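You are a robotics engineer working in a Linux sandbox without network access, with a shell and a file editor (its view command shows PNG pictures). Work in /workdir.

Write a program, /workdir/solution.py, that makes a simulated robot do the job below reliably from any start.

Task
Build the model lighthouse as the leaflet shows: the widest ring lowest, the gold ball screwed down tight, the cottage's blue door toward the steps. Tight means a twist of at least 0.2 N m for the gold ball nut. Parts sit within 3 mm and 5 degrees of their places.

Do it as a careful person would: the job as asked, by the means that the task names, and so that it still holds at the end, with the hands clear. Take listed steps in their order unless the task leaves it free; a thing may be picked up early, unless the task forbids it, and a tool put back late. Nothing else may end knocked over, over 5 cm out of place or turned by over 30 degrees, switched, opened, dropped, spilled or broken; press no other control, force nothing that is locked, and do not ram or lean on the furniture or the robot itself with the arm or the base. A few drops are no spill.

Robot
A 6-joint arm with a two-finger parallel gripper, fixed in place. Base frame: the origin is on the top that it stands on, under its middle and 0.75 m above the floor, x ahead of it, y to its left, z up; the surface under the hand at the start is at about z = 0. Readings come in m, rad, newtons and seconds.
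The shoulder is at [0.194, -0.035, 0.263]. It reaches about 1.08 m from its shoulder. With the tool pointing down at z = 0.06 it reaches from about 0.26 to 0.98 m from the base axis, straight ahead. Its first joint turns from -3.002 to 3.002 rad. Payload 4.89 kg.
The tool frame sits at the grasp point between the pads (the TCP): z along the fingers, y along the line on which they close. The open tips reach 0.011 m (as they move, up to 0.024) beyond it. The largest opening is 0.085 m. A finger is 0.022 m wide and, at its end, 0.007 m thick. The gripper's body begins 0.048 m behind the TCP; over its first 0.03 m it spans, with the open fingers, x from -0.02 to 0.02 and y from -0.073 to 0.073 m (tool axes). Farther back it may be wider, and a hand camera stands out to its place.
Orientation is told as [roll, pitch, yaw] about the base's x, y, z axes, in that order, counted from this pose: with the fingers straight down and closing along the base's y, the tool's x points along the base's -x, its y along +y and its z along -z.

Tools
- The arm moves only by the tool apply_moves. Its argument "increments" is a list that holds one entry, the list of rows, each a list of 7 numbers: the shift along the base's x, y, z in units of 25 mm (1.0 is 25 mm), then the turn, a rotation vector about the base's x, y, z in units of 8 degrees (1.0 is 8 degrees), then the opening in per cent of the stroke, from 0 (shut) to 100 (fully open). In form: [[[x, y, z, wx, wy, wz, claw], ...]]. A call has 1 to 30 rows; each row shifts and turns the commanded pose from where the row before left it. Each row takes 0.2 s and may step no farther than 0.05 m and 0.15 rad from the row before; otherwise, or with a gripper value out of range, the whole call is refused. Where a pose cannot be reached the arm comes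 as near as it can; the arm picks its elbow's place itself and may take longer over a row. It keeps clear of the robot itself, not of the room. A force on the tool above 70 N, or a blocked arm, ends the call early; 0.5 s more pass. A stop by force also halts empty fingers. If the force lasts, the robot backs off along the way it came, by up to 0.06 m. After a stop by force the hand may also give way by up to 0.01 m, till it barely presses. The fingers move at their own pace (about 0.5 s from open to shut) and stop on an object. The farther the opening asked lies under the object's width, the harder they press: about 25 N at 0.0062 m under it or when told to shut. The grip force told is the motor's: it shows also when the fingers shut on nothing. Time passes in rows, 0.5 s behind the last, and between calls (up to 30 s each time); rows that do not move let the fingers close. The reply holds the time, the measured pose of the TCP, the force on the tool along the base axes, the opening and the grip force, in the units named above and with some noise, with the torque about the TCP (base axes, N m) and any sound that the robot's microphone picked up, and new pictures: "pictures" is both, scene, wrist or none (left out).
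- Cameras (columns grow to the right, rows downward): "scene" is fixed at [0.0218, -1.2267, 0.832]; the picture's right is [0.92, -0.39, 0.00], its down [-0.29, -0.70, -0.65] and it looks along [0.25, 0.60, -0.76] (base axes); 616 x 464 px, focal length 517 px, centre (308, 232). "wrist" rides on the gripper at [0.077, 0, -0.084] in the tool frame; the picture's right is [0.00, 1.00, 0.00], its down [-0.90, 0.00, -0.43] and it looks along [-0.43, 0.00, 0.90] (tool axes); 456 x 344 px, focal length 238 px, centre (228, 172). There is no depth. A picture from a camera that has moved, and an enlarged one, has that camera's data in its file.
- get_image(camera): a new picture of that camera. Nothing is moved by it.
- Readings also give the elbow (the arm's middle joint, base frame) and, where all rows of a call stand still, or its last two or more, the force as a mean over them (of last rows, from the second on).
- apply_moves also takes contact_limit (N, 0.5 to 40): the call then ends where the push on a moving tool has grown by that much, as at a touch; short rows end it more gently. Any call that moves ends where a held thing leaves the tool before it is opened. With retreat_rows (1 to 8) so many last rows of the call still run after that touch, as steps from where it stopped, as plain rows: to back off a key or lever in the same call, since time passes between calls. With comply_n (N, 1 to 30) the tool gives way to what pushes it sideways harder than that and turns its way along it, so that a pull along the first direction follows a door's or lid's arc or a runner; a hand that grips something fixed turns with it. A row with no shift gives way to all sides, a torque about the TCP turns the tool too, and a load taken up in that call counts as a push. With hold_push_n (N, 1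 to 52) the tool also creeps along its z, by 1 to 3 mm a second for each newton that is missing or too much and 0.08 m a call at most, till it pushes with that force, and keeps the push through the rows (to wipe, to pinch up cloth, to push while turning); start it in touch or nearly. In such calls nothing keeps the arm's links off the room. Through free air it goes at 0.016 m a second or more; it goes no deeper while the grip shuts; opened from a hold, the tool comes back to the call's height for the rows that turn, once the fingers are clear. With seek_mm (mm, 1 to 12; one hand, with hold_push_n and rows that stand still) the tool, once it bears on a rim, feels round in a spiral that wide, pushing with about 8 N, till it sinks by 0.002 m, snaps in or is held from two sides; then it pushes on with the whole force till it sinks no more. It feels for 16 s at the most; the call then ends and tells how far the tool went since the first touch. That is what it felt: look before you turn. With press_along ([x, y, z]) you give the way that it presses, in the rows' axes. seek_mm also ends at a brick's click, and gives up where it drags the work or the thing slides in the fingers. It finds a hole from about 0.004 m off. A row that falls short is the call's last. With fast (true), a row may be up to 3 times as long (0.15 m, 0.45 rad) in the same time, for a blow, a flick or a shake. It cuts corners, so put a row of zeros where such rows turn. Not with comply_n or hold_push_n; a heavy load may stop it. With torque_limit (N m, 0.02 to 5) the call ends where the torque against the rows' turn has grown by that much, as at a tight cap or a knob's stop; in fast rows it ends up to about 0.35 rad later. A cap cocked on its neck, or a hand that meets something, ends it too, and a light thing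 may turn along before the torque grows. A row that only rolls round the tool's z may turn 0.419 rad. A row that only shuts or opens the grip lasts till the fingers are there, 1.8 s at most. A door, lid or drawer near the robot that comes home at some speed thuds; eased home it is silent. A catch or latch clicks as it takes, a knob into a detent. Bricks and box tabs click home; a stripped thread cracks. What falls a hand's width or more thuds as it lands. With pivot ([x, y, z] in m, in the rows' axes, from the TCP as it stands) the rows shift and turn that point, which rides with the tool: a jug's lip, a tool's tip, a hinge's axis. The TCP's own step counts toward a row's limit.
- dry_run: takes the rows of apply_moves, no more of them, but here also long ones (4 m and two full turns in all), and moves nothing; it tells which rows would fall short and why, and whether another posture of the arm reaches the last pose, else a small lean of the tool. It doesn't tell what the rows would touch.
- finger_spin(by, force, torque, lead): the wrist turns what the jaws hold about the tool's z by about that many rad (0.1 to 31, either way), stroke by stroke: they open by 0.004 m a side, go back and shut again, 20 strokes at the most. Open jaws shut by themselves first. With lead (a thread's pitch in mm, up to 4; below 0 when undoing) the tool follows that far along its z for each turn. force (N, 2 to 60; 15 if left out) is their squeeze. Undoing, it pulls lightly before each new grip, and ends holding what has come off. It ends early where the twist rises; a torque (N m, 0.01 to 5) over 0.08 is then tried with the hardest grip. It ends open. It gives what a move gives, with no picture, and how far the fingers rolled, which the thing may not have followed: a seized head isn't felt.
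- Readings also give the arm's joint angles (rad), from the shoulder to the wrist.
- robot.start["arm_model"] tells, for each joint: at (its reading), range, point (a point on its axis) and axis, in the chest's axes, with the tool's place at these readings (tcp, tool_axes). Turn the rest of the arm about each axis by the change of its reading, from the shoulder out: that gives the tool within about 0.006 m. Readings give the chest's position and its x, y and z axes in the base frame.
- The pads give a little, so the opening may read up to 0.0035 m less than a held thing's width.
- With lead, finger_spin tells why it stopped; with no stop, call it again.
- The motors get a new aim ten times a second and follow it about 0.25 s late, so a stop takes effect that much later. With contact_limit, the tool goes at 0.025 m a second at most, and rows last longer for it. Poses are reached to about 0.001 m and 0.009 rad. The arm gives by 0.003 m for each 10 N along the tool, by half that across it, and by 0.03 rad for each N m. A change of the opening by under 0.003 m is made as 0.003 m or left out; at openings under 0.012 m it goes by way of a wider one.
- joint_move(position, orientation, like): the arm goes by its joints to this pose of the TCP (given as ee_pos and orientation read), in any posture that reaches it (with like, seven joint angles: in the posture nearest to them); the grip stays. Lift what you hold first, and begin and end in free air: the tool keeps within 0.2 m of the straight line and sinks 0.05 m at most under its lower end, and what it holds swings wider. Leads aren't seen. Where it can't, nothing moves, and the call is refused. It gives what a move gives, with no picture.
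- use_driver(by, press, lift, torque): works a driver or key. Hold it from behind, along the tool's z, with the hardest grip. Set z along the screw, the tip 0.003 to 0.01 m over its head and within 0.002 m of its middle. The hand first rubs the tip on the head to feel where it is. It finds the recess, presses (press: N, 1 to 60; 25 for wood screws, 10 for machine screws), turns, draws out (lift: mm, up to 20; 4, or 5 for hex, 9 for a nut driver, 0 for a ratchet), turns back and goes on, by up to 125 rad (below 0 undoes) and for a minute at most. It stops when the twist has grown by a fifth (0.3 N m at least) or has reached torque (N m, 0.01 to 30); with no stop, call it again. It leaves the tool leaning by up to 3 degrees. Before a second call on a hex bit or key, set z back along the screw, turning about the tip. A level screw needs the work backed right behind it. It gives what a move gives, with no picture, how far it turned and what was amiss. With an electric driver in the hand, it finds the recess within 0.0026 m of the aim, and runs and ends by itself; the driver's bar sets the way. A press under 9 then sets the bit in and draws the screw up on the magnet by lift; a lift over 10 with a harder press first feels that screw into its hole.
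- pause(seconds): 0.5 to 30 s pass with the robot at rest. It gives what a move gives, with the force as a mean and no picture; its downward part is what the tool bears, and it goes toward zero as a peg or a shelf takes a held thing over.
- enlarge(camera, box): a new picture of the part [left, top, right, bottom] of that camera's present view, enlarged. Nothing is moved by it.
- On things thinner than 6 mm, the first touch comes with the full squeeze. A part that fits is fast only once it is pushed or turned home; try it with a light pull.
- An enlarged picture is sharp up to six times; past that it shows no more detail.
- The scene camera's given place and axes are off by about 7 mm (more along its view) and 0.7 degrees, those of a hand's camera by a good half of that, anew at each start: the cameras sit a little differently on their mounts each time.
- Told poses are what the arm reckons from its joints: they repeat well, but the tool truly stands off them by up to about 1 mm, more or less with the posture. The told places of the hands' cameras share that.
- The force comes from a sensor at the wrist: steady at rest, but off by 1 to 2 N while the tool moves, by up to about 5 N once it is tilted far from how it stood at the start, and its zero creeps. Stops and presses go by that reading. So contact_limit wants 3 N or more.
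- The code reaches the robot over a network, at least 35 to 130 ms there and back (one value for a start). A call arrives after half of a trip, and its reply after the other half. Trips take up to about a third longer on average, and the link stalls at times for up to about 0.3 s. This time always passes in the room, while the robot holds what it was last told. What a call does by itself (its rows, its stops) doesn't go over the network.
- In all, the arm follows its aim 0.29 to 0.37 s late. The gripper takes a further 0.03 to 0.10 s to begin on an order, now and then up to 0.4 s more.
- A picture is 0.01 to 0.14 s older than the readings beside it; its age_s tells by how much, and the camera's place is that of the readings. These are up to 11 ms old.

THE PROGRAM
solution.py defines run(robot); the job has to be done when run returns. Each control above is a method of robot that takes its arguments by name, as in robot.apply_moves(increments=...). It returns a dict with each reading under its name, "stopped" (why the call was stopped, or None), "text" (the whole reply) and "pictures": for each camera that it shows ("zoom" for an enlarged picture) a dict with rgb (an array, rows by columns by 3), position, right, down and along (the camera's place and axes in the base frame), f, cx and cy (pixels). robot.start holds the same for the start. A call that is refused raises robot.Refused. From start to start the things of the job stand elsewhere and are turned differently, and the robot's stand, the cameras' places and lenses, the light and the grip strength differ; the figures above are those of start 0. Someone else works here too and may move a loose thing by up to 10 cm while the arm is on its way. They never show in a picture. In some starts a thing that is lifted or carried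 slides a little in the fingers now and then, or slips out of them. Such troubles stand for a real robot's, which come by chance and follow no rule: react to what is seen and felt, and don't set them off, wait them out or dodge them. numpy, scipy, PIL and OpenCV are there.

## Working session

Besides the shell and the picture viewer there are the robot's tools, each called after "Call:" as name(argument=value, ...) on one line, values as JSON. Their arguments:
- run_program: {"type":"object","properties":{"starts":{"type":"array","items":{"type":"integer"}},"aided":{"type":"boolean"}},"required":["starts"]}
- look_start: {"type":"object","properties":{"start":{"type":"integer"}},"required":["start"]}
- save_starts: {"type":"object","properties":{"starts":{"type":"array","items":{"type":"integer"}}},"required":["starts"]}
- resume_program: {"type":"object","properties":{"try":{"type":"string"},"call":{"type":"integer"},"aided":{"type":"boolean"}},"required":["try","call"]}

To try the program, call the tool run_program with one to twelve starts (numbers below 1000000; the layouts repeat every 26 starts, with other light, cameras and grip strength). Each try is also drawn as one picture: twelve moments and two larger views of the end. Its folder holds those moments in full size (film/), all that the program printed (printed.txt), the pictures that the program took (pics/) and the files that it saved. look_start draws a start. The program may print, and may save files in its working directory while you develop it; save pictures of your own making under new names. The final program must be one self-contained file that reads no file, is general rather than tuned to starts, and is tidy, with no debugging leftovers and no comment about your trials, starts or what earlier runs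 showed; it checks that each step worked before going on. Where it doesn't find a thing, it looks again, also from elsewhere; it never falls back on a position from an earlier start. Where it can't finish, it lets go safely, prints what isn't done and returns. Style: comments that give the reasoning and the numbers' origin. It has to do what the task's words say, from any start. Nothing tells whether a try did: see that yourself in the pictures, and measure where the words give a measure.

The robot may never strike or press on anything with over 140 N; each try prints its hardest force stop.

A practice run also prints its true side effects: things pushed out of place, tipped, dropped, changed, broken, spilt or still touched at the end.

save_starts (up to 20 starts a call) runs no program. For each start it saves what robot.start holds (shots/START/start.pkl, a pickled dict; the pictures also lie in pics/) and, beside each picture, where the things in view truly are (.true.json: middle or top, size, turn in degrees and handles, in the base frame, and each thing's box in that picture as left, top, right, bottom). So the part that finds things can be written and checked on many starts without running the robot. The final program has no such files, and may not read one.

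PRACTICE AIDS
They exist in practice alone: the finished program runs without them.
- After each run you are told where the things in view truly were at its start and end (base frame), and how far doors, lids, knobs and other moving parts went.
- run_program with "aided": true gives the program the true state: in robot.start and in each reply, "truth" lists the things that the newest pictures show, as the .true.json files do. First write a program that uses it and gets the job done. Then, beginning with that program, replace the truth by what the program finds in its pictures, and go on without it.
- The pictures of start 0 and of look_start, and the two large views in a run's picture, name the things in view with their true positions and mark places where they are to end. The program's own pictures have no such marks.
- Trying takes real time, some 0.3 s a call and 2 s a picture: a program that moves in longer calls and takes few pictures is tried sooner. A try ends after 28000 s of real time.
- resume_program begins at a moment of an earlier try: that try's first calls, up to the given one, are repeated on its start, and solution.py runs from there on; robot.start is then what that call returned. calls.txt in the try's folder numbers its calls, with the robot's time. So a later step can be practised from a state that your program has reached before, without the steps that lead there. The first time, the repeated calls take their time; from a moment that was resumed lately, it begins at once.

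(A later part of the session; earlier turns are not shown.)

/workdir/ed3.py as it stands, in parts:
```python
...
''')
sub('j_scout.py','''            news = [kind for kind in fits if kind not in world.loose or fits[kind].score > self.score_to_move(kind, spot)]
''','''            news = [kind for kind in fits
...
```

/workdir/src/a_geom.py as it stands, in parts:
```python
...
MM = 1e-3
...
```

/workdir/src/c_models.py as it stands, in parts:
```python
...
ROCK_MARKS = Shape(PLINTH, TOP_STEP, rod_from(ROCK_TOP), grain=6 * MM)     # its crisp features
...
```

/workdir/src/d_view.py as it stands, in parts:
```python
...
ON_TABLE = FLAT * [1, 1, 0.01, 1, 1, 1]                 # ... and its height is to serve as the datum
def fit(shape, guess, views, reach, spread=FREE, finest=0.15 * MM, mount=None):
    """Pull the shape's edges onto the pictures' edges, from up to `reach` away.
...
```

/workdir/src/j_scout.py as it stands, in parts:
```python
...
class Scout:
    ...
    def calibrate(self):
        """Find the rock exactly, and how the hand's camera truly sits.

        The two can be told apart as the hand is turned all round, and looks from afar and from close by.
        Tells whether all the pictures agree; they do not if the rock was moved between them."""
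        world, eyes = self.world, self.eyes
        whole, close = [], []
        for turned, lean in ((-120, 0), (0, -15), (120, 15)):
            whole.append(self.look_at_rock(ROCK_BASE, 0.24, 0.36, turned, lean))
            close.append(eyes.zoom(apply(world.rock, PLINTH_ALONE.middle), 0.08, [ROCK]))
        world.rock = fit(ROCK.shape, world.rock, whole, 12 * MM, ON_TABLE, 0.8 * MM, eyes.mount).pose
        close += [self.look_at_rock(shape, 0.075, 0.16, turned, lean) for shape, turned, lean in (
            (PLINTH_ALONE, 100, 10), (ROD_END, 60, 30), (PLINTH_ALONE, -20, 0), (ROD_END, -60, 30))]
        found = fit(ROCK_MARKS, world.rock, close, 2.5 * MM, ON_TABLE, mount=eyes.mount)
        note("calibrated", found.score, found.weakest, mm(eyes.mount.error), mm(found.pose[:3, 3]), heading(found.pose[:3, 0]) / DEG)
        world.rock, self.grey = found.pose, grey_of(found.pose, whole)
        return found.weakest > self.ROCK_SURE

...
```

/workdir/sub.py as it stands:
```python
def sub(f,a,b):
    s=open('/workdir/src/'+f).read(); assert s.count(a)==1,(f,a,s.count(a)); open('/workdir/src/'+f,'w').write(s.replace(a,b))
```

```bash
cd /workdir && cat src/k_job.py
```

```text
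# ----------------------------------------------------------------------------
# The job
# ----------------------------------------------------------------------------

class Hold:
    """Follows a gripped part by the hand's camera, as it may slide in the fingers.

    One picture tells depth only to a millimetre or two. So the first one is tied to the pose
    at which the part lay, and from then on only the change counts."""

    def __init__(self, eyes, kind, inside):
        self.eyes, self.world, self.kind = eyes, eyes.world, kind
        self.world.held, self.width = (kind, inside), eyes.arm.opening
        self.seen = inside      # its pose as the camera makes it out
        # How far it is expected to turn. From the hand the ball looks much the same however it is turned.
        self.turning = (0.01 if kind is NUT else 3) * DEG
        self.seen, self.score, _ = self.see([shifted(inside, far * EX) for far in (-2.5 * MM, 2.5 * MM)])
        change = middle_of(kind, self.seen) - middle_of(kind, inside)
        note("  first", self.score, mm(change), np.round(step_between(inside, self.seen)[3:] / DEG, 1))
        if self.score > kind.sure:
            turned = self.seen if gap(self.seen, inside)[1] > 3 * DEG else inside
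            middle = middle_of(kind, inside) + square_to(change, middle_of(kind, inside) - CAMERA_AT)
            self.world.held = (kind, shifted(turned, middle - middle_of(kind, turned)))

    @property
    def inside(self):
        """The part's pose in the tool's frame."""
        return self.world.held[1]

    def see(self, others, enough=1.0):
        """The pose (tool's frame) that best explains a new picture, its score, and that of no change.

        The `others` are poses to start from as well, unless no change scores `enough`."""
        kind, tool = self.kind, self.eyes.arm.tool
        view = self.eyes.zoom(middle_of(kind, tool @ self.seen), 2 * kind.shape.radius + 0.025, [kind])
        spread = np.array([3 * MM] * 3 + [self.turning] * 3)
        found = unchanged = fit(kind.shape, tool @ self.seen, [view], 0.4 * MM, spread / 100)
        for start in [self.seen] + others if unchanged.score < enough else []:
            other = fit(kind.shape, tool @ start, [view], 2 * MM, spread)
            if other.score > found.score + 0.02:
                found = other
        return inverse(tool) @ found.pose, found.score, unchanged.score

    def slid(self):
        """Whether the part has slid since the last look. If so, its new pose goes on record."""
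        # A slide goes down or out along the fingers, and may turn the part about the grip.
        down = -self.eyes.arm.tool[2, :3]
        starts = [shifted(self.seen, far * MM * way) for far in (3, 6, 10) for way in (down, UP)]
        starts += [turned_about(start, middle_of(self.kind, self.seen), times * self.turning * EY)
                   for times in (-3.3, 3.3) for start in (self.seen, starts[0])]
        seen, score, unchanged = self.see(starts, 0.85 * self.score)
        now = seen @ inverse(self.seen) @ self.inside
        change = middle_of(self.kind, now) - middle_of(self.kind, self.inside)
        moved = np.linalg.norm(square_to(change, middle_of(self.kind, self.inside) - CAMERA_AT))
        turned = angle(now[:3, 2], self.inside[:3, 2])
        note("  hold", unchanged, score, mm(change), "across", mm(moved), "turned", turned / DEG, "opening", mm(self.eyes.arm.opening))
        # As the background changes a fit wanders a little, but only a true slide makes it far better.
        if score < unchanged + 0.15 or (moved < 0.7 * MM and turned < 2 * DEG):
            return False
        self.seen, self.world.held = seen, (self.kind, now)
        return True


class Job:
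    THREAD = 8 * MM     # the nut's thread takes this far above its seat
    PITCH = 1.25        # mm, that of M8
    TIGHT = 0.35        # N m: the 0.2 asked for, and room for the wrist's reading

    def __init__(self, robot):
        self.robot = robot
        self.arm, self.world = Arm(robot), World()
        self.eyes = Eyes(self.arm, self.world)
        self.scout = Scout(self.eyes)
        self.hold = self.taken_at = None
        self.tight = False

    def unwind(self):
        """The arm may begin close to the post on its stand; turn it away from that, and rise."""
        joints = joints_for(self.arm.tool)
        joints[0] = max(joints[0], JOINT_LOW[0] + 0.02)
        self.arm.follow(joint_path(self.arm.aim, skeleton(joints)[0]))
        self.eyes.travel(self.world.raised(self.arm.aim, 0.42))

    def take(self, kind, grip, stance, skew, inspected, views):
        """Grip the part as planned and lift it; the opening and the camera tell whether that worked."""
        arm, world = self.arm, self.world
        planned = world.loose[kind]
        spot = middle_of(kind, planned)
        rise = LIFT + entry_of(kind) * world.over_seat(kind, spot)
        arm.open_to(stance.opening)
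        self.eyes.travel(shifted(stance.tool, rise * UP))
        # A last look: it may have been moved meanwhile, and the arm errs a little differently here.
        view = self.eyes.zoom(spot, 2 * kind.shape.radius + 0.03, [kind])
        alone = best_fit(fit(kind.shape, planned, [view], reach, np.array([MM] * 3 + [0.5 * DEG] * 3))
                         for reach in (1.5 * MM, 4 * MM))
        where = fit(kind.shape, planned, views + [view], MM, np.array([MM] * 3 + [0.1 * DEG] * 3)).latest
        note("  before", alone.score, alone.seen, mm(middle_of(kind, where) - spot), gap(where, planned)[1] / DEG)
        if alone.score < 0.45 * inspected.score and alone.seen > 0.3:
            del world.loose[kind]
            raise Mishap("it has been moved")
        change = square_to(middle_of(kind, where) - spot, direction_of(view, spot))
        where, tool = shifted(planned, change), shifted(stance.tool, change)
        arm.line(shifted(tool, LIFT * UP), rest=0)
        met = arm.touch_down(tool, 6) and arm.tool[2, 3] > tool[2, 3] + 1.5 * MM
        if met or not arm.grip(grip.width, 1.5 * MM + 0.04 * abs(skew)):
            note("  failed", met, mm(arm.tool[:3, 3] - tool[:3, 3]), arm.opening)
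            arm.open_to(stance.opening)
            arm.line(shifted(tool, rise * UP))
            world.failed.append(tool)
            raise Mishap("the fingers met something on their way down" if met else "the fingers missed it")
        note("  shut", mm(arm.opening), mm(grip.width), arm.reply["grip_force"], arm.reply["ft_force"], mm(arm.tool[:3, 3] - tool[:3, 3]))
        if arm.opening < grip.width + 1.5 * MM:         # flat between the pads
            where = turned_about(where, middle_of(kind, where), skew * UP)
        inside = inverse(arm.tool) @ where
        inside[1, 3] -= middle_of(kind, inside)[1]      # the fingers centre it
        del world.loose[kind]
        self.hold, self.taken_at = Hold(self.eyes, kind, inside), stance
        arm.line(shifted(arm.aim, rise * UP))
        self.hold.slid()

    def stance_for(self, goals, rise):
        """The best stance that brings the part, as it is held, to one of these poses."""
        tools = goals @ inverse(self.hold.inside)
        return best_stance(self.world, tools, self.hold.width, rise, self.world.hulls(), GRAZING, leaving=True)

    def let_go(self, opening):
        if self.world.held:
            kind, inside = self.world.held
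            self.scout.last_seen[kind], self.world.held = middle_of(kind, self.arm.tool @ inside), None
        self.arm.open_to(opening)
        self.arm.line(shifted(self.arm.aim, -BACK_OFF * self.arm.aim[:3, 2]))

    def lower(self, goal):
        """Lower the held part until it rests at that pose, and tell whether it got there."""
        arm, hold, kind = self.arm, self.hold, self.hold.kind

        def left():
            return (arm.tool @ hold.inside)[2, 3] - goal[2, 3]

        def down_to(height, force, speed):
            return left() > height and arm.touch_down(shifted(arm.aim, (height - left()) * UP), force, speed)

        guided = False
        for _ in range(4):
            # It creeps where it may catch, and onto its seat. In between only friction can hold it up.
            touched = down_to(sliding_from(kind), 6, CREEP) or down_to(8 * MM, 12, WALK) or down_to(-6 * MM, 6, CREEP)
            note("  down", touched, "left", mm(left()), mm(arm.tool[:2, 3] - self.where_to[:2, 3]), arm.reply["ft_force"], mm(arm.opening))
            guided |= kind is not GLASS and left() < entry_of(kind) - 9 * MM    # well past the rod's end
            leeway = 7 * MM if guided else leeway_of(kind)      # what is in its guide falls the rest of the way
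            if left() < leeway or (hold.slid() and left() < leeway):
                return touched
            if guided:
                arm.feel_down()
            elif not arm.probe_round(heading(arm.tool[:3, 0])):     # the camera judges worst along its view
                break
            guided = True
        return False

    def fit_on(self, kind):
        """Put the held part on its seat, and let go."""
        arm, world, hold = self.arm, self.world, self.hold
        entry = entry_of(kind)
        by_its_ends = kind is NUT and hold.width < NUT.height + 0.7 * MM
        if hold.score < 0.8 * kind.sure or by_its_ends:
            raise Mishap("it does not lie in the fingers as expected")
        stance = self.stance_for(world.seat(kind) @ kind.alike, entry + OVERHEAD)
        if stance.tool is None:
            raise Mishap("it cannot be fitted as it is held")
        spin = inverse(world.seat(kind)) @ stance.tool @ hold.inside
        if not self.scout.sight(kind, stance.tool[:3, :3]):
            self.scout.find_rock_again()
            raise Mishap("the rock was not where it had been")
        seat = world.seat(kind) @ spin
        self.eyes.travel(shifted(seat @ inverse(hold.inside), (entry + OVERHEAD) * UP))
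        hold.slid()
        for _ in range(3):
            self.where_to = seat @ inverse(hold.inside)
            arm.touch_down(shifted(seat @ inverse(hold.inside), (entry + 7 * MM) * UP), 5)
            if not hold.slid():
                break
        if not self.lower(shifted(seat, self.THREAD * (kind is NUT) * UP)):
            arm.line(shifted(arm.aim, (seat[2, 3] + entry + OVERHEAD - (arm.tool @ hold.inside)[2, 3]) * UP), 0.04)
            raise Mishap("it did not go down onto its seat")
        # The rock is light, and the part may have drawn it along a little.
        drawn = middle_of(kind, arm.tool @ hold.inside) - middle_of(kind, seat)
        world.rock = shifted(world.rock, drawn * [1, 1, 0])
        if kind is NUT:
            self.screw_down()
        self.let_go(stance.opening)

    def screw_down(self):
        """Turn the nut until it is tight. That takes seven turns, and a call gives about two and a half."""
        for _ in range(4):
            stopped = self.arm.spin(by=31, force=20, torque=self.TIGHT, lead=self.PITCH)
            note("  spin", mm(self.arm.tool[:3, 3] - self.where_to[:3, 3]), self.arm.reply["text"].split("\n")[-2:], self.arm.reply["time"])
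            if stopped:
                break
        self.tight = "torque asked" in str(stopped)

    def screw_on(self):
        """Go back to the nut that stands on the rod. It may be on its thread, so it must not be lifted."""
        world, grip = self.world, NUT.fitting_grips[0]
        height = middle_of(NUT, world.loose[NUT])[2] - middle_of(NUT, world.seat(NUT))[2]
        tools = shifted(world.seat(NUT), height * UP) @ NUT.alike @ grip.tool
        stance = best_stance(world, tools, grip.width, LIFT, world.hulls(without=[NUT]), GRAZING, leaving=True)
        if stance.tool is None:
            raise Mishap("the hand cannot get over the rod")
        self.arm.open_to(stance.opening)
        self.eyes.travel(shifted(stance.tool, LIFT * UP))
        del world.loose[NUT]
        self.where_to = stance.tool
        if not self.arm.touch_down(stance.tool, 5):
            self.screw_down()
        self.let_go(stance.opening)

    def ways_to_lie(self, kind, where):
        """Yields sets of poses on bare spots, upright ones first.

        The table leaves the hand too little room to right some fallen parts. These are set on the edge of
        their foot, from where they sink upright, or else on a side."""
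        tilt, ways = tilt_of(kind, where), [[-UP]]
        if tilt > 40 * DEG:
            rests = sorted(kind.rests[1:], key=lambda rest: abs(angle(rest, -UP) - min(tilt, 90 * DEG)))
            ways += [self_righting(kind, tip * DEG) for tip in (22, 40, 53)] + [[rest] for rest in rests[:2]]
        spots = free_spots(self.world, kind, where[:3, 3])
        for downs, spot in itertools.product(filter(None, ways), spots):
            yield np.concatenate([resting_poses(kind, down, spot) for down in downs])

    def set_down(self, choices):
        """Put the held part down in the first of these ways that the grip allows, or else where it was."""
        stances = (self.stance_for(goals, LIFT) for goals in choices)
        stance = next((stance for stance in stances if stance.tool is not None), self.taken_at)
        goal = stance.tool @ self.hold.inside
        self.eyes.travel(shifted(stance.tool, LIFT * UP))
        self.hold.slid()
        tool = goal @ inverse(self.hold.inside)
        self.arm.touch_down(shifted(tool, -5 * MM * UP), 4)
        note("  set down", mm(self.arm.tool[:3, 3] - tool[:3, 3]), self.arm.reply["ft_force"])
        # A part that has rolled in the fingers unseen may reach lower than it seems to, by 0.6 of its radius.
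        if self.arm.tool[2, 3] > tool[2, 3] + 0.6 * self.hold.kind.shape.radius and stance is not self.taken_at:
            self.arm.line(shifted(tool, LIFT * UP))
            self.world.failed.append(tool)
            raise Mishap("something is in the way of setting it down")
        self.world.loose[self.hold.kind] = settled(self.hold.kind, goal)
        self.let_go(stance.opening)

    def choose_move(self, kind):
        """Returns (grip, stance, skew, poses to set it down in). The last is None if it can go straight to its seat."""
        world, where = self.world, self.world.loose[kind]
        staged = list(self.ways_to_lie(kind, where))
        # Taken as it lies on its side, a part would face the camera with its flank, which tells its place poorly.
        upright = tilt_of(kind, where) < (20 if kind is NUT else 40) * DEG
        for skew, needed in itertools.product(np.array([0, 12, -12, 24, -24]) * DEG, (ROOMY, GRAZING)):
            for goals in [None] * (upright and not skew) + staged:
                if goals is None:
                    plan = plan_move(world, kind, world.seat(kind) @ kind.alike, entry_of(kind) + OVERHEAD,
                                     kind.fitting_grips, needed, skew)
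                else:
                    plan = plan_move(world, kind, goals, LIFT, kind.grips, needed, skew)
                if plan:
                    note("plan" if goals is None else "restage %s" % mm(goals[0][:3, 3]), kind, mm(needed), skew / DEG, describe(plan))
                    return *plan, skew, goals
        world.failed.clear()
        raise Mishap("no grip can reach it")

    def fetch(self, kind):
        """Pick the part up. If no grip suits both ends of its way, it is first set down more handily."""
        for _ in range(4):
            inspected, views = self.scout.inspect(kind)
            grip, stance, skew, goals = self.choose_move(kind)
            self.take(kind, grip, stance, skew, inspected, views)
            if goals is None:
                return
            self.set_down([goals])
        raise Mishap("it could not be set down handily")

    def empty_hand(self):
        if self.arm.holding:
            self.set_down(self.ways_to_lie(self.hold.kind, self.arm.tool @ self.hold.inside))
        elif self.world.held:       # it has slipped out
            self.let_go(self.hold.width + 5 * MM)

    def is_home(self, kind):
        """Looks at its seat, if the part has left the fingers there: one that slips may well fall into place."""
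        world, spot = self.world, self.scout.last_seen.get(kind)
        if kind in world.loose or spot is None or not world.over_seat(kind, spot) or not self.scout.sits(kind):
            return False
        if kind is NUT and not self.tight:
            world.loose[NUT] = world.seat(NUT)
        return kind not in world.loose

    def add(self, kind):
        """Bring one part to its seat, beginning anew after each mishap."""
        world, searches = self.world, 0
        for _ in range(9):
            try:
                self.empty_hand()
                if self.is_home(kind):
                    return
                if kind is NUT and kind in world.loose and world.over_seat(kind, middle_of(kind, world.loose[kind])):
                    self.screw_on()
                else:
                    self.fetch(kind)
                    self.fit_on(kind)
            except (Mishap, self.robot.Refused) as mishap:
                note("MISHAP call", self.robot.n, mishap)
                print(f"Trouble with the {kind}: {mishap}.")
                searches += isinstance(mishap, Lost)
                if searches == 2:
                    break
        raise Mishap(f"the {kind} could not be fitted")

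    def check_cottage(self):
        """The rod keeps the tower's parts, but a jolt can throw the cottage or its roof off the rock."""
        world, self.arm.heard_thud = self.world, False
        for kind in (COTTAGE_ROOF, COTTAGE):        # if the roof sits, so does the cottage under it
            if kind in world.built:
                world.built.remove(kind)
                if self.scout.sits(kind):
                    world.built.append(kind)
                    return
                print(f"The {kind} has left its place.")

    def build(self):
        arm, world = self.arm, self.world
        self.unwind()
        self.scout.survey()
        self.scout.search(PARTS)
        for _ in range(len(PARTS) + 4):     # enough to put the cottage and its roof back twice
            kind = world.missing[0]
            self.add(kind)
            world.built.append(kind)
            world.failed.clear()
            if arm.heard_thud or not world.missing:
                self.check_cottage()
            if not world.missing:
                return
        raise Mishap("the cottage does not stay on its plinth")


def run(robot):
    job = Job(robot)
    try:
        job.build()
        print(f"The lighthouse is built, and its gold ball tightened to {job.TIGHT} N m.")
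    except (Mishap, robot.Refused) as mishap:
        print(f"Stopped: {mishap}. Not fitted:", ", ".join(map(str, job.world.missing)) or "none")
        with contextlib.suppress(Mishap, robot.Refused):
            job.empty_hand()
    with contextlib.suppress(Mishap, robot.Refused):
        job.scout.go_high(-0.25, 0)     # hands clear: up, and back toward the robot
```

```bash
cd /workdir && for s in 1003 1011; do echo == $s; cat runs/031_start$s/printed.txt; ls runs/031_start$s; ls runs/031_start$s/pics | wc -l; done; df -h /workdir | tail -1
```

```text
== 1003
The cottage roof has left its place.
The lighthouse is built, and its gold ball tightened to 0.35 N m.
calls.txt
film
film.png
pics
printed.txt
solution.py
444
== 1011
Trouble with the widest white ring: the widest white ring cannot be made out.
The cottage roof has left its place.
The lighthouse is built, and its gold ball tightened to 0.35 N m.
calls.txt
film
film.png
pics
printed.txt
solution.py
828
/dev/vda        252G  5.0G   77G   7% /
```

```bash
cd /workdir && cat > ed5.py <<'EOF'
from sub import sub
sub('j_scout.py','''        found = fit(ROCK_MARKS, world.rock, close, 2.5 * MM, ON_TABLE, mount=eyes.mount)
''','''        # The rock's own outline is rough, so the exact marks may lie some way off; a short reach would miss them.
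        rough, results = eyes.mount.error, []
        for reach in (2.5 * MM, 6 * MM, 10 * MM, 16 * MM):
            eyes.mount.error = rough
            results.append((fit(ROCK_MARKS, world.rock, close, reach, ON_TABLE, mount=eyes.mount), eyes.mount.error))
        found, eyes.mount.error = max(results, key=lambda result: result[0].score)
''')
EOF
python3 ed5.py; python3 final.py; grep -n -i "thud\|finger_spin" runs/031_start1003/calls.txt | cut -c1-200 | head; head -3 runs/031_start1003/calls.txt | cut -c1-200; grep -n -i "thud\|finger_spin" runs/031_start1011/calls.txt | cut -c1-200| head; wc -l runs/031_start10{03,11}/calls.txt
```

```text
unused in edges {'eye'}
unused in skin {'step'}
unused attrs set()
unused globals [] []
2382 lines; long: []
437:437 971.0 s finger_spin
438:438 1031.8 s finger_spin
439:439 1065.1 s finger_spin
1 1.3 s apply_moves
2 3.3 s apply_moves
3 5.2 s apply_moves
737:737 1855.6 s finger_spin
738:738 1918.3 s finger_spin
739:739 1953.2 s finger_spin
  521 runs/031_start1003/calls.txt
  800 runs/031_start1011/calls.txt
 1321 total
```

View /workdir/runs/031_start1003/film.png

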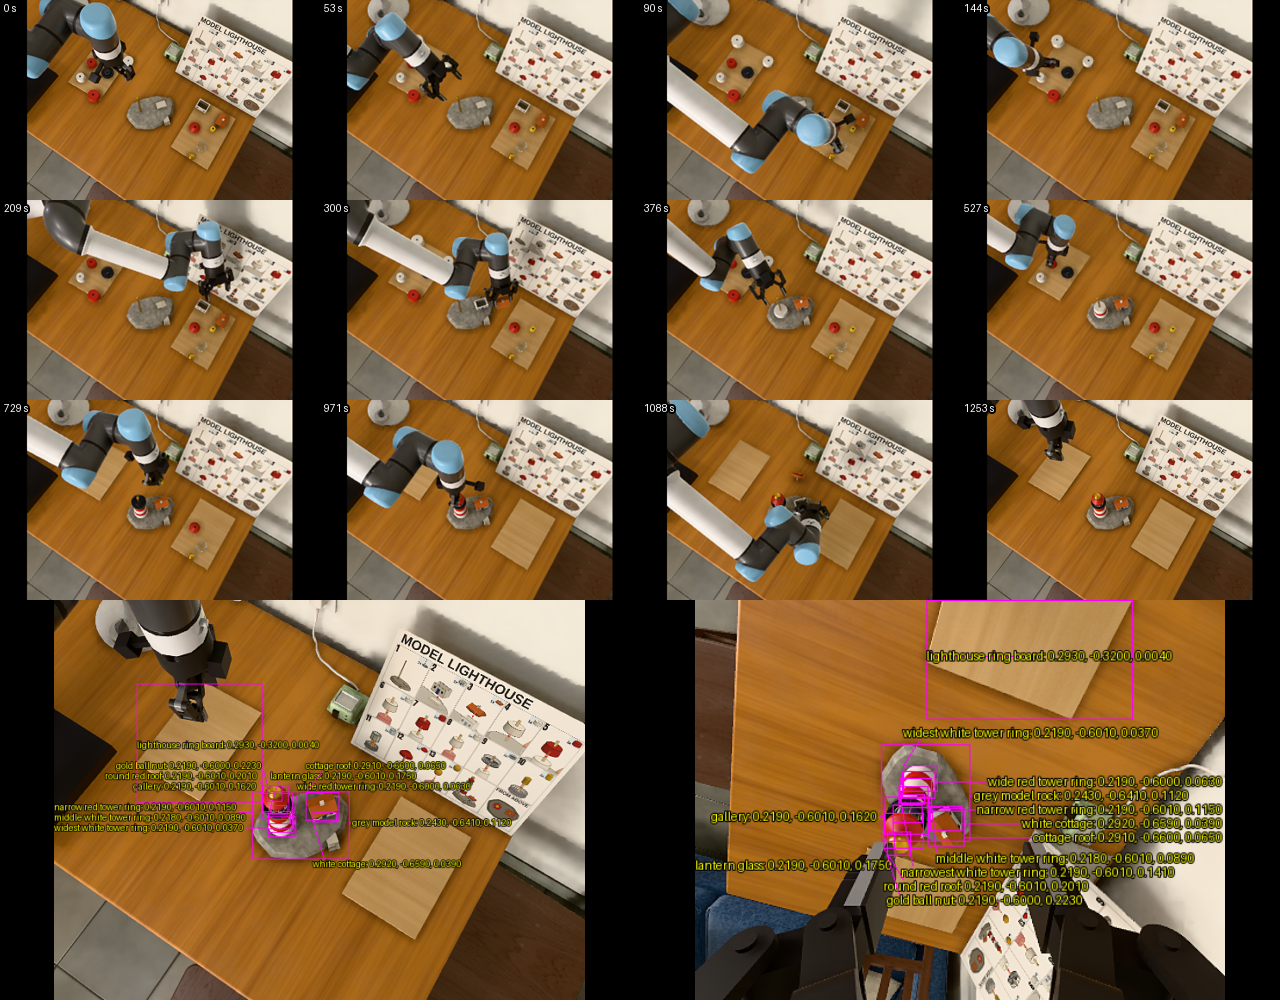

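View /workdir/runs/031_start1011/film.png

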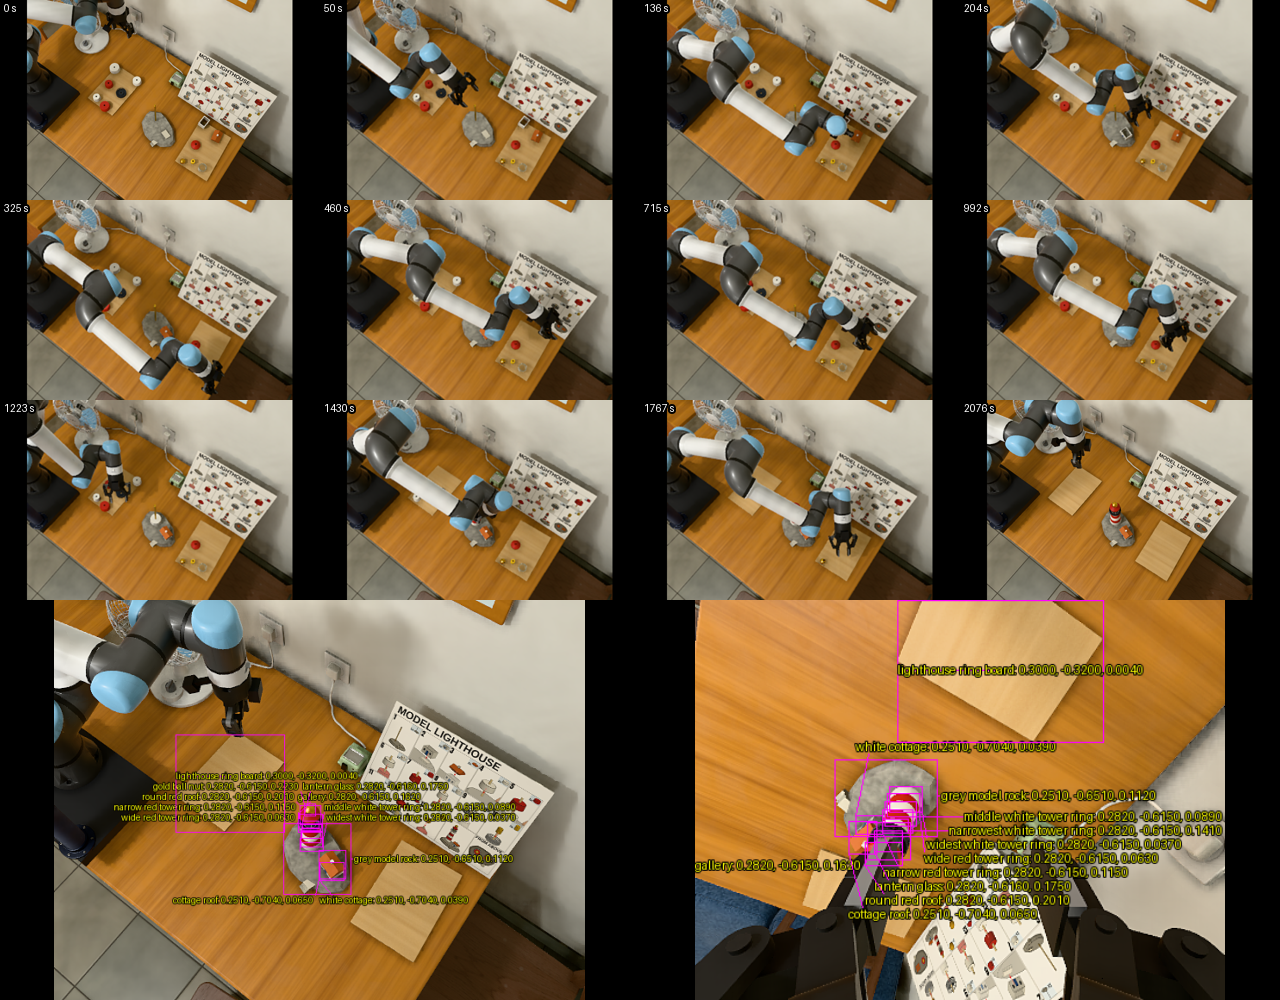

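```bash
cd /workdir && cat src/e_arm.py; grep -h "spin" runs/030_*/notes.txt | cut -c1-330 | head -40
```

```text
# ----------------------------------------------------------------------------
# The arm. Link lengths and ranges are those of robot.start["arm_model"].
# ----------------------------------------------------------------------------

SHOULDER = np.array([0.06, 0.0, 0.2628])    # on the first joint's axis
UPPER_ARM, FOREARM, SIDEWAYS, WRIST, TOOL = 0.425, 0.392, 0.134, 0.1, 0.242
WRIST_GIRTH = 0.07                          # round the wrist's middle, its housings included
# A little inside the joints' ranges, and clear of the stretched elbow and the folded wrist.
# Below -1.9 rad of the first joint the elbow meets the post on the robot's stand.
JOINT_LOW = np.array([-1.85, -1.6, 0.25, -1.1, 0.45, -2.97])
JOINT_HIGH = np.array([2.9, 1.9, 2.7, 4.7, 2.7, 2.97])
STAND = Block(box((-160, 160), (-150, 150), (0, 60))).hull()
# Speeds toward a touch (m/s). The arm stops 0.3 s late, which adds 25 N at the first and 7 N at the second.
WALK, CREEP = 0.025, 0.007


def joints_for(tools):
    """The six joint angles, elbow up, for one pose or many.

    Too far out they give the stretched arm, and too near the base's axis they are NaN."""
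    x, z = tools[..., :3, 0], tools[..., :3, 2]
    centre = tools[..., :3, 3] - TOOL * z - SHOULDER
    with np.errstate(invalid="ignore"):
        pan = (np.arctan2(centre[..., 1], centre[..., 0])
               - np.arcsin(SIDEWAYS / np.hypot(centre[..., 0], centre[..., 1])))
    out = np.stack([np.cos(pan), np.sin(pan), 0 * pan], -1)
    side = np.cross(UP, out)
    link = unit(np.cross(z, side))
    reach, rise = ((centre - WRIST * link) * out).sum(-1), (centre - WRIST * link)[..., 2]
    stretch = (reach ** 2 + rise ** 2 - UPPER_ARM ** 2 - FOREARM ** 2) / (2 * UPPER_ARM * FOREARM)
    elbow = np.arccos(np.clip(stretch, -1, 1))
    lift = np.arctan2(reach, rise) - np.arctan2(FOREARM * np.sin(elbow), UPPER_ARM + FOREARM * np.cos(elbow))
    bend = lift + elbow + wrap(np.pi / 2 - np.arctan2((link * out).sum(-1), link[..., 2]))
    twist = np.arccos(np.clip((z * side).sum(-1), -1, 1))
    roll = np.arctan2((np.cross(-link, x) * z).sum(-1), -(link * x).sum(-1))
    return np.stack([pan, lift, elbow, bend, twist, roll], -1)


def within_range(joints):
    """Also heeds the room that the robot keeps over its stand: 0.174 m for the forearm's end, out to 0.3 m."""
    upper, fore = joints[..., 1], joints[..., 1] + joints[..., 2]
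    reach, rise = (UPPER_ARM * part(upper) + FOREARM * part(fore) for part in (np.sin, np.cos))
    return ((joints >= JOINT_LOW) & (joints <= JOINT_HIGH)).all(-1) & ((reach > 0.3) | (SHOULDER[2] + rise > 0.174))


def skeleton(joints):
    """The tool's pose, and balls (x, y, z, radius) that fill the arm's links."""
    pan, lift, elbow, bend, twist, roll = joints
    out, side = level(pan), level(pan + np.pi / 2)
    upper, fore, link = (np.sin(a) * out + np.cos(a) * UP
                         for a in (lift, lift + elbow, lift + elbow - bend + np.pi / 2))
    z = np.cos(twist) * side + np.sin(twist) * np.cross(side, link)
    x = -np.cos(roll) * link - np.sin(roll) * np.cross(z, link)
    knee = SHOULDER + UPPER_ARM * upper
    end = knee + FOREARM * fore
    centre = end + SIDEWAYS * side + WRIST * link
    links = [(SHOULDER + 0.5 * UPPER_ARM * upper + 0.138 * side, knee + 0.138 * side, 0.065),
             (knee + 0.007 * side, knee + 0.1 * fore, 0.06), (knee + 0.007 * side, end + 0.007 * side, 0.04),
             (end - 0.02 * side, end + SIDEWAYS * side, 0.048),
             (centre - (WRIST + 0.025) * link, centre, 0.048), (centre - 0.025 * z, centre + 0.05 * z, 0.048)]
    balls = [np.c_[np.linspace(a, b, n), np.full(n, radius)] for a, b, radius in links
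             for n in [int(np.linalg.norm(b - a) / 0.03) + 2]]
    return pose(np.c_[x, np.cross(z, x), z], centre + TOOL * z), np.vstack(balls)


def effort(a, b):
    """How many rows the step between two poses needs: a row may go 0.05 m and 0.15 rad."""
    far, turned = gap(a, b)
    return max(far / 0.045, turned / 0.135)


def joint_path(start, goal):
    """Poses a row apart along which the joints turn evenly, with a gentle start and end."""
    first, last = joints_for(start), joints_for(goal)
    shares = np.linspace(0, 1, 21)
    poses = [skeleton(first + s * (last - first))[0] for s in shares]
    done = np.r_[0, np.cumsum([effort(a, b) for a, b in zip(poses, poses[1:])])] + 1e-9 * shares
    speeds = np.r_[0.5, np.ones(max(int(np.ceil(done[-1])) - 1, 0)), 0.5]
    marks = np.interp(np.cumsum(speeds) / speeds.sum() * done[-1], done, shares)
    return [skeleton(first + s * (last - first))[0] for s in marks]


class Mishap(Exception):
    """A step went wrong; it may be tried again after a new look."""


class Blocked(Mishap):
    """The arm could not get to a pose."""


class Lost(Mishap):
    """The whole table has been looked over in vain."""


class Arm:
    """The robot's controls, in terms of tool poses.

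    `tool` is the measured pose and `aim` the commanded one, from which rows are counted."""

    def __init__(self, robot):
        self.robot = robot
        self.asked_opening, self.holding = robot.start["opening"], False
        self.heard_thud = False
        self.read(robot.start)

    def read(self, reply, aim=None):
        rot = Rotation.from_euler("xyz", reply["orientation"]).as_matrix() @ DOWNWARD
        self.tool, self.opening, self.reply = pose(rot, reply["ee_pos"]), reply["opening"], reply
        self.heard_thud |= "thud" in reply["text"]
        # The arm halts up to 1 mm from its aim, anew each time, and ignores smaller corrections. So the
        # aim is only drawn toward the reading by a part, which takes out what a stop has left of an offset.
        if aim is None or reply["stopped"] or effort(aim, self.tool) > 0.15:
            self.aim = self.tool
        else:
            self.aim = nudged(aim, 0.2 * step_between(aim, self.tool))
        # The fingers stop on what they hold, short of the opening asked.
        if self.holding and (self.opening < self.asked_opening + 1.5 * MM or "left the tool" in str(reply["stopped"])):
            self.holding = False
            raise Mishap("it slipped out of the fingers")
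        return reply["stopped"]

    def follow(self, poses, rest=1, **options):
        """Go through these poses and stand still for `rest` rows. Returns why it stopped, if it did."""
        poses = poses + poses[-1:] * rest
        claw = min(100 * self.asked_opening / STROKE, 100)
        for first in range(0, len(poses), 30):
            some = poses[first:first + 30]
            rows = [(step_between(a, b) / np.repeat([0.025, 8 * DEG], 3)).tolist() + [claw]
                    for a, b in zip([self.aim] + some, some)]
            stopped = self.read(self.robot.apply_moves(increments=[rows], **options), some[-1])
            if stopped or effort(self.tool, some[-1]) > 0.5:
                return stopped or "the pose is out of reach"
        return None

    def line(self, goal, speed=0.1, **options):
        """A straight move at that speed (m/s); a row lasts 0.2 s."""
        step = step_between(self.aim, goal)
        count = int(max(np.linalg.norm(step[:3]) / (0.2 * speed), effort(self.aim, goal))) + 1
        return self.follow([nudged(self.aim, step * k / count) for k in range(1, count + 1)], **options)

    def open_to(self, opening):
        self.asked_opening, self.holding = float(np.clip(opening, 0, STROKE)), False
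        self.follow([self.aim], rest=0)

    def grip(self, width, excess):
        """Shut with the full force, and tell whether something of that width, or up to `excess` more, is held.

        The pads give by up to 3.5 mm, so a right grip reads a little under the width."""
        self.open_to(width - 10 * MM)
        self.holding = width - 4.5 * MM < self.opening < width + excess
        return self.holding

    def touch_down(self, goal, force, speed=WALK):
        """Go toward the goal until the tool touches something. Tells whether it did.

        The force reading jumps by 2 N as the arm moves, so a touch counts when a second try gets no farther."""
        for _ in range(3):
            before = self.tool
            if not self.line(goal, speed, contact_limit=force):
                return False
            if gap(before, self.tool)[0] < 1.5 * MM:
                break
        return True

    def spin(self, **options):
        """Screw with the wrist, stroke by stroke; it ends with the fingers open. Returns why it stopped."""
        self.holding = False
        stopped = self.read(self.robot.finger_spin(**options))
        self.asked_opening = self.opening
        return stopped

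    def probe_round(self, first):
        """Lift the held part, which has caught on top of its guide, and try it a little aside, in widening rings
        from that azimuth on. Tells whether it got into the guide: it has sunk, or is held from the side.

        Sliding it so far under pressure would tip the light rock by its rod."""
        caught, load = self.aim, np.array(self.reply["ft_force"])
        # A bore takes the rod's chamfered end from 1.5 mm off, so the tries lie no farther apart.
        for radius, count in ((1.35 * MM, 6), (2.7 * MM, 8), (4 * MM, 12)):
            for k in range(count):
                azimuth = first + np.pi * (k % 2 + 2 * (k // 2) / count)    # opposite sides by turns
                over = shifted(caught, radius * level(azimuth) + 2 * MM * UP)
                self.follow([shifted(self.aim, (over[2, 3] - self.aim[2, 3]) * UP), over], rest=0)
                if np.linalg.norm((self.reply["ft_force"] - load)[:2]) > 2.2:   # in free air it stays under 1.5 N
                    note("   held aside", mm(radius), k, self.reply["ft_force"])
                    self.line(shifted(caught, 2 * MM * UP))
                    return True
                self.line(shifted(over, -7 * MM * UP), CREEP, contact_limit=6)
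                note("   probe", mm(radius), k, mm(self.tool[:3, 3] - caught[:3, 3]), self.reply["ft_force"], bool(self.reply["stopped"]))
                if self.tool[2, 3] < caught[2, 3] - 2.5 * MM:
                    return True
        return False

    def feel_down(self):
        """Press down lightly and feel round in a small spiral until the held part sinks."""
        self.follow([self.aim] * 5, hold_push_n=6, seek_mm=3, press_along=[0, 0, -1])
        note("   seek", str(self.reply["stopped"])[18:120], self.reply["ft_force"])
        self.aim = self.tool
  spin [0.9, -0.2, 3.6] ['fingers rolled: 18.326', 'strokes: 7'] 1094.2
  spin [1.3, 0.4, 0.2] ['fingers rolled: 15.708', 'strokes: 6'] 1154.7
  spin [1.5, 0.9, -0.5] ['strokes: 4', 'stopped: the twist at the wrist rose to the torque asked for'] 1189.7
  spin [0.2, -0.4, 3.3] ['fingers rolled: 18.5', 'strokes: 7'] 1270.2
  spin [-0.1, -1.6, 0.4] ['fingers rolled: 15.708', 'strokes: 6'] 1333.9
  spin [-0.1, -2.1, -0.7] ['strokes: 4', 'stopped: the twist at the wrist rose to the torque asked for'] 1368.0
  spin [0.6, -2.4, 5.2] ['fingers rolled: 18.326', 'strokes: 7'] 1500.5
  spin [1.5, -2.1, 2.0] ['fingers rolled: 15.708', 'strokes: 6'] 1562.1
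  spin [1.3, -1.3, 1.3] ['strokes: 4', 'stopped: the twist at the wrist rose to the torque asked for'] 1597.5
  spin [3.0, 3.6, 6.6] ['fingers rolled: 18.326', 'strokes: 7'] 1110.4
  spin [2.7, 4.1, 2.9] ['fingers rolled: 15.708', 'strokes: 6'] 1172.1
  spin [2.1, 4.7, 1.6] ['strokes: 6', 'stopped: the twist at the wrist rose to the torque asked for'] 1227.0
  spin [2.1, 0.3, 4.3] ['fingers rolled: 18.5', 'strokes: 7'] 1039.5
  spin [2.6, -0.1, 2.3] ['fingers rolled: 15.708', 'strokes: 6'] 1100.1
  spin [2.7, 0.1, 1.5] ['strokes: 4', 'stopped: the twist at the wrist rose to the torque asked for'] 1134.6
  spin [0.5, 0.3, 4.6] ['fingers rolled: 18.5', 'strokes: 7'] 1049.3
  spin [-0.2, 0.2, 1.1] ['fingers rolled: 15.708', 'strokes: 6'] 1111.6
  spin [-0.4, 0.3, 0.6] ['strokes: 4', 'stopped: it turns too hard, or the strokes slip, at about 0.29 N m'] 1149.2
  spin [-1.2, -2.1, 1.4] ['strokes: 5', 'stopped: the twist at the wrist rose to the torque asked for'] 1200.7
  spin [1.2, -0.9, 4.2] ['fingers rolled: 18.326', 'strokes: 7'] 1049.1
  spin [1.1, -0.5, 1.4] ['fingers rolled: 15.708', 'strokes: 6'] 1110.9
  spin [1.2, -1.6, 0.9] ['strokes: 5', 'stopped: the twist at the wrist rose to the torque asked for'] 1156.4
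  spin [1.1, 1.5, 4.4] ['fingers rolled: 18.5', 'strokes: 7'] 944.1
  spin [1.3, 1.6, 1.0] ['fingers rolled: 15.708', 'strokes: 6'] 1004.9
  spin [1.3, 1.8, 0.2] ['strokes: 4', 'stopped: the twist at the wrist rose to the torque asked for'] 1038.1
  spin [0.3, 0.6, 4.6] ['fingers rolled: 18.151', 'strokes: 7'] 1103.6
  spin [0.4, 1.5, 1.2] ['fingers rolled: 15.708', 'strokes: 6'] 1165.6
  spin [0.5, 1.7, -0.0] ['strokes: 4', 'stopped: the twist at the wrist rose to the torque asked for'] 1200.7
  spin [-0.4, 0.6, 5.0] ['fingers rolled: 18.326', 'strokes: 7'] 1086.3
  spin [-1.3, 1.9, 4.0] ['fingers rolled: 15.708', 'strokes: 6'] 1145.9
  spin [-1.0, 0.6, 3.0] ['strokes: 4', 'stopped: the twist at the wrist rose to the torque asked for'] 1179.3
  spin [0.3, 0.6, 3.1] ['fingers rolled: 18.326', 'strokes: 7'] 1080.9
  spin [-0.1, 1.0, 0.2] ['fingers rolled: 15.708', 'strokes: 6'] 1140.9
  spin [0.8, 1.1, -1.0] ['strokes: 4', 'stopped: the twist at the wrist rose to the torque asked for'] 1175.2
  spin [-0.7, 0.8, 5.3] ['fingers rolled: 18.326', 'strokes: 7'] 1140.2
  spin [-1.0, 0.2, 2.1] ['fingers rolled: 15.708', 'strokes: 6'] 1202.3
  spin [-1.3, 0.1, 1.6] ['strokes: 4', 'stopped: the twist at the wrist rose to the torque asked for'] 1237.8
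```

```bash
cd /workdir && awk '$2>270 && $2<1200 && $4!="apply_moves"{printf "%s:%s:%s ", $1,int($2),substr($4,1,1)}' runs/031_start1011/calls.txt | cut -c1-3500; echo; ls runs/031_start1011/pics | grep png | sed -n '100,110p'; cat src/h_search.py | sed -n 1,200p
```

```text
112:275:e 113:280:e 114:286:e 116:292:e 118:299:g 119:300:e 120:304:e 121:308:e 123:319:g 124:320:e 125:324:e 126:330:e 127:335:e 128:335:e 130:338:e 132:345:g 133:346:e 134:348:e 135:353:e 136:357:e 138:366:g 139:367:e 140:370:e 141:374:e 142:376:e 143:377:e 144:380:e 146:384:g 147:386:e 148:388:e 150:395:g 151:395:e 152:399:e 153:399:e 154:404:e 155:409:e 156:411:e 157:414:e 158:416:e 159:417:e 160:422:e 162:426:g 164:434:g 166:441:g 168:445:g 170:450:g 171:450:e 173:459:g 174:460:e 176:467:g 177:468:e 178:474:e 179:478:e 181:485:g 182:486:e 183:491:e 184:493:e 186:499:e 188:505:g 189:506:e 190:512:e 191:516:e 194:528:g 195:530:e 196:532:e 197:537:e 199:543:e 201:550:g 202:552:e 205:568:g 206:569:e 207:571:e 208:573:e 210:580:e 212:587:g 213:588:e 214:593:e 216:600:g 217:601:e 218:602:e 219:604:e 221:607:e 223:614:g 225:621:g 227:630:g 228:634:e 229:637:e 231:644:g 232:644:e 233:647:e 234:653:e 235:654:e 236:654:e 238:657:g 240:666:g 241:667:e 242:670:e 244:677:g 246:682:g 247:686:e 249:692:g 251:697:g 253:703:g 255:707:g 256:708:e 257:711:e 259:715:g 260:716:e 261:718:e 263:723:g 264:724:e 265:730:e 267:735:g 268:737:e 270:740:g 272:745:g 274:752:g 275:754:e 277:761:g 279:767:g 280:768:e 281:771:e 282:774:e 283:775:e 284:778:e 285:782:e 287:790:g 288:791:e 289:793:e 291:798:e 293:806:g 295:814:g 297:822:g 299:829:g 300:829:e 301:832:e 303:841:g 305:848:g 307:854:g 309:858:g 311:863:g 313:867:g 314:868:e 316:877:g 318:881:g 320:886:g 321:887:e 322:889:e 323:890:e 324:891:e 326:899:g 328:905:g 330:910:g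 332:919:g 334:924:g 336:931:g 338:937:g 340:944:g 342:948:g 343:949:e 344:951:e 345:952:e 346:957:e 348:964:g 349:966:e 350:971:e 352:976:e 354:984:g 356:992:g 358:1000:g 360:1007:g 361:1008:e 362:1010:e 364:1019:g 366:1024:g 368:1032:g 369:1033:e 370:1038:e 372:1044:g 374:1048:g 375:1052:e 377:1059:g 379:1063:g 381:1069:g 383:1075:g 384:1077:e 386:1079:g 388:1086:g 390:1089:g 392:1094:g 394:1100:g 396:1104:g 397:1106:e 398:1106:e 400:1113:g 402:1118:g 403:1119:e 404:1120:e 406:1128:g 407:1129:e 408:1132:e 410:1138:g 411:1139:e 413:1144:e 416:1152:e 420:1158:e 422:1160:e 424:1165:e 426:1168:e 428:1170:e 430:1172:e 433:1178:e 

194_wrist.png
197_wrist.png
199_wrist.png
201_wrist.png
203_wrist.png
204_zoom.png
207_wrist.png
208_zoom.png
210_wrist.png
211_zoom.png
212_zoom.png


# ----------------------------------------------------------------------------
# Finding a part's pose from its rough place
# ----------------------------------------------------------------------------

class EdgeMap:
    """How plain an edge is, by place and direction, at a grain of `cell` metres near the point."""

    DIRECTIONS = 8

    def __init__(self, view, point, cell):
        self.view = view
        shrink = min(1.0, 1 / (cell * view.scale(point)))
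        size = np.maximum(np.round(view.size * shrink).astype(int), 8)
        self.shrink = size / view.size
        small = cv2.GaussianBlur(cv2.resize(view.tone, tuple(size), interpolation=cv2.INTER_AREA), (0, 0), 0.6)
        gx, gy = cv2.Sobel(small, -1, 1, 0, scale=1 / 8), cv2.Sobel(small, -1, 0, 1, scale=1 / 8)
        xx, xy, yy = (gx * gx).sum(2), (gx * gy).sum(2), (gy * gy).sum(2)
        planes = []
        for a in np.arange(self.DIRECTIONS) * np.pi / self.DIRECTIONS:
            c, s = np.cos(a), np.sin(a)
            across = np.sqrt(np.abs(c * c * xx + 2 * c * s * xy + s * s * yy))
            along = np.sqrt(np.abs(s * s * xx - 2 * c * s * xy + c * c * yy))
            strength = np.clip((across - 1.7 * along - 1.5) / 8, 0, 1).astype(np.float32)
            planes.append(np.pad(cv2.GaussianBlur(strength, (0, 0), 0.8), 1))
        self.planes = np.array(planes)

    def scores(self, shape, where, offsets, most=90):
        """The sum of the edge strength under the shape's edges for each offset, and their count."""
        view = self.view
        local, tangent = shape.edges(apply(inverse(where), view.eye[:3, 3]), most)
        points = apply(where, local)
        seen = view.frames(view.project(points)) & ~view.blocked(points)
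        points, tangent = points[seen], tangent[seen] @ where[:3, :3].T
        pixels, middle = view.project(points), apply(where, shape.middle)
        along = view.project(points + MM * tangent) - pixels
        plane = np.round(np.arctan2(along[:, 0], -along[:, 1]) / np.pi * self.DIRECTIONS).astype(int)
        moved = pixels[:, None] + (view.project(middle + offsets) - view.project(middle))
        cells = np.clip((moved + 0.5) * self.shrink + 1, 0, np.array(self.planes.shape[:0:-1]) - 1).astype(int)
        return self.planes[plane[:, None] % self.DIRECTIONS, cells[..., 1], cells[..., 0]].sum(0), len(points)


def slide(shape, where, maps, span, step, lifts):
    """The best (score, pose) among level shifts of up to `span`, at each of these heights."""
    steps = np.arange(-round(span / step), round(span / step) + 1) * step
    offsets = np.array(box(steps, steps, lifts))
    sums, counts = zip(*[edges.scores(shape, where, offsets) for edges in maps])
    scores = sum(sums) / max(sum(counts), 30)
    return scores.max(), shifted(where, offsets[scores.argmax()])


TIPS = [turn(tilt * level(a)) for tilt, count in ((11 * DEG, 6), (21 * DEG, 10), (30 * DEG, 14))
        for a in np.arange(count) * 2 * np.pi / count]


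def rough_poses(kind, spot, views, span, floors):
    """Likely (score, pose) of the part near the spot, the best first.

    It lies on one of its sides, on one of the floors; over a board's edge it tips by up to 30 degrees."""
    maps = [EdgeMap(view, spot, 1.5 * MM) for view in views]
    level_ones = []
    for rest in kind.rests:
        spins = 1 if kind.round and abs(rest[2]) > 0.99 else 24 if kind.round else 36
        for a in np.arange(spins) * 2 * np.pi / spins:
            where = kind.resting(turn(a * UP) @ swing(rest, -UP), spot)
            level_ones.append(slide(kind.shape, where, maps, span, 1.5 * MM, floors))
    level_ones.sort(key=lambda found: -found[0])
    out = list(level_ones)
    # Tipped, a part matches its level picture poorly, so the upright pose is always tried.
    upright = [found for found in level_ones if found[1][2, 2] > 0.99]
    for _, where in distinct(kind, level_ones[:1] + upright, 2):
        for tip in TIPS:
            tipped = kind.resting(tip @ where[:3, :3], apply(where, kind.shape.middle), min(floors))
            out.append(slide(kind.shape, tipped, maps, 9 * MM, 1.5 * MM, (0, 3 * MM)))
    return sorted(out, key=lambda found: -found[0])


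def look_alike(kind, a, b, apart):
    """Whether two poses of a part are near enough for a fit to go from one to the other."""
    middle = kind.shape.middle
    axes = (2,) if kind.round else (0, 2)
    # Turned end for end, the cottage, its roof, the lens and the glass have the same edges.
    same = [(a[:3, k] @ b[:3, k]) for k in axes]
    same = [abs(c) if k == 0 or kind in (LENS, GLASS, COTTAGE) else c for c, k in zip(same, axes)]
    return np.linalg.norm(apply(a, middle) - apply(b, middle)) < 3 * MM and min(same) > np.cos(apart)


def distinct(kind, candidates, count, apart=9 * DEG):
    out = []
    for candidate in candidates:
        if len(out) < count and not any(look_alike(kind, candidate[1], other[1], apart) for other in out):
            out.append(candidate)
    return out


def levelled(kind, where, floors):
    """The nearest pose in which the part lies flat on one of its sides, or None if it is tipped."""
    down = -where[2, :3]
    if kind.round:
        rests = kind.rests @ turn(heading(down) * UP).T
    else:
        rests = np.vstack([kind.rests @ alike[:3, :3].T for alike in kind.alike])
    rest = rests[np.argmax(rests @ down)]
    if angle(rest, down) > (20 if kind is NUT and rest[2] < -0.99 else 6) * DEG:
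        return None
    rot = swing(where[:3, :3] @ rest, -UP) @ where[:3, :3]
    middle = apply(where, kind.shape.middle)
    return min((kind.resting(rot, middle, floor) for floor in floors),
               key=lambda flat: abs(apply(flat, kind.shape.middle)[2] - middle[2]))


def polish(kind, where, views, reach, floors, finest=0.15 * MM):
    """Fit freely; then take the level pose instead if it explains the pictures about as well."""
    found = fit(kind.shape, where, views, reach, finest=finest)
    flat = levelled(kind, found.pose, floors)
    if flat is not None:
        flat = fit(kind.shape, flat, views, max(1.5 * MM, 3 * finest), FLAT, finest)
        flat.score += 0.04
        found = best_fit([found, flat])
    lowest = apply(found.pose, kind.shape.outer)[:, 2].min()
    if not min(floors) - 3 * MM < lowest < max(floors) + 4 * MM:
        found.score *= 0.6
    return found


def find_pose(kind, spot, views, span, floors, tries=5, finest=0.15 * MM):
    candidates = rough_poses(kind, spot, views, span, floors)
    upright = [candidate for candidate in candidates if candidate[1][2, 2] > 0.99]
    return best_fit(polish(kind, where, views, 3 * MM, floors, finest)
                    for _, where in distinct(kind, upright[:1] + candidates, tries))


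AXES = [np.sin(tilt) * level(a) + np.cos(tilt) * UP for tilt in np.arange(13) * 15 * DEG
        for a in np.linspace(0, 2 * np.pi, max(1, round(24 * np.sin(tilt))), endpoint=False)]


def find_collar(where, views, floors):
    """The nut's attitude shows only by its small collar, so every axis is tried at a fine grain.

    Its round outline fits any attitude fairly well. So the length of edge that a pose explains
    is counted, not its share, less the 0.3 of it that a pose explains by chance."""
    middle, cell = middle_of(NUT, where), 0.7 * MM
    maps = [EdgeMap(view, middle, cell) for view in views]
    offsets = cell * np.array(box(range(-6, 7), range(-6, 7), (0,)))
    candidates = []
    for rot in (swing(UP, axis) for axis in AXES):
        start = pose(rot, middle - rot @ NUT.shape.middle)
        # At this grain the views do not agree on the place, so each is matched by itself.
        matches = [edges.scores(NUT.shape, start, offsets, most=None) for edges in maps]
        candidates.append((sum(sums.max() - 0.3 * count for sums, count in matches),
                           shifted(start, np.mean([offsets[sums.argmax()] for sums, _ in matches], axis=0))))
    chosen = distinct(NUT, candidates[:1] + sorted(candidates, key=lambda found: -found[0]), 12, 20 * DEG)
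    return max((polish(NUT, start, views, 3 * MM, floors) for _, start in [(0, where)] + chosen),
               key=lambda one: one.count * (one.score - 0.3))


def squared_up(kind, where):
    """A round part's pose with its y axis level, so that one of its grips closes level."""
    if not kind.round:
        return where
    z = where[:3, 2]
    y = unit(np.cross(UP, z if abs(z[2]) < 0.9995 else where[:3, 3] - SHOULDER))
    y = unit(y - (y @ z) * z)
    return pose(np.c_[np.cross(y, z), y, z], where[:3, 3])
```

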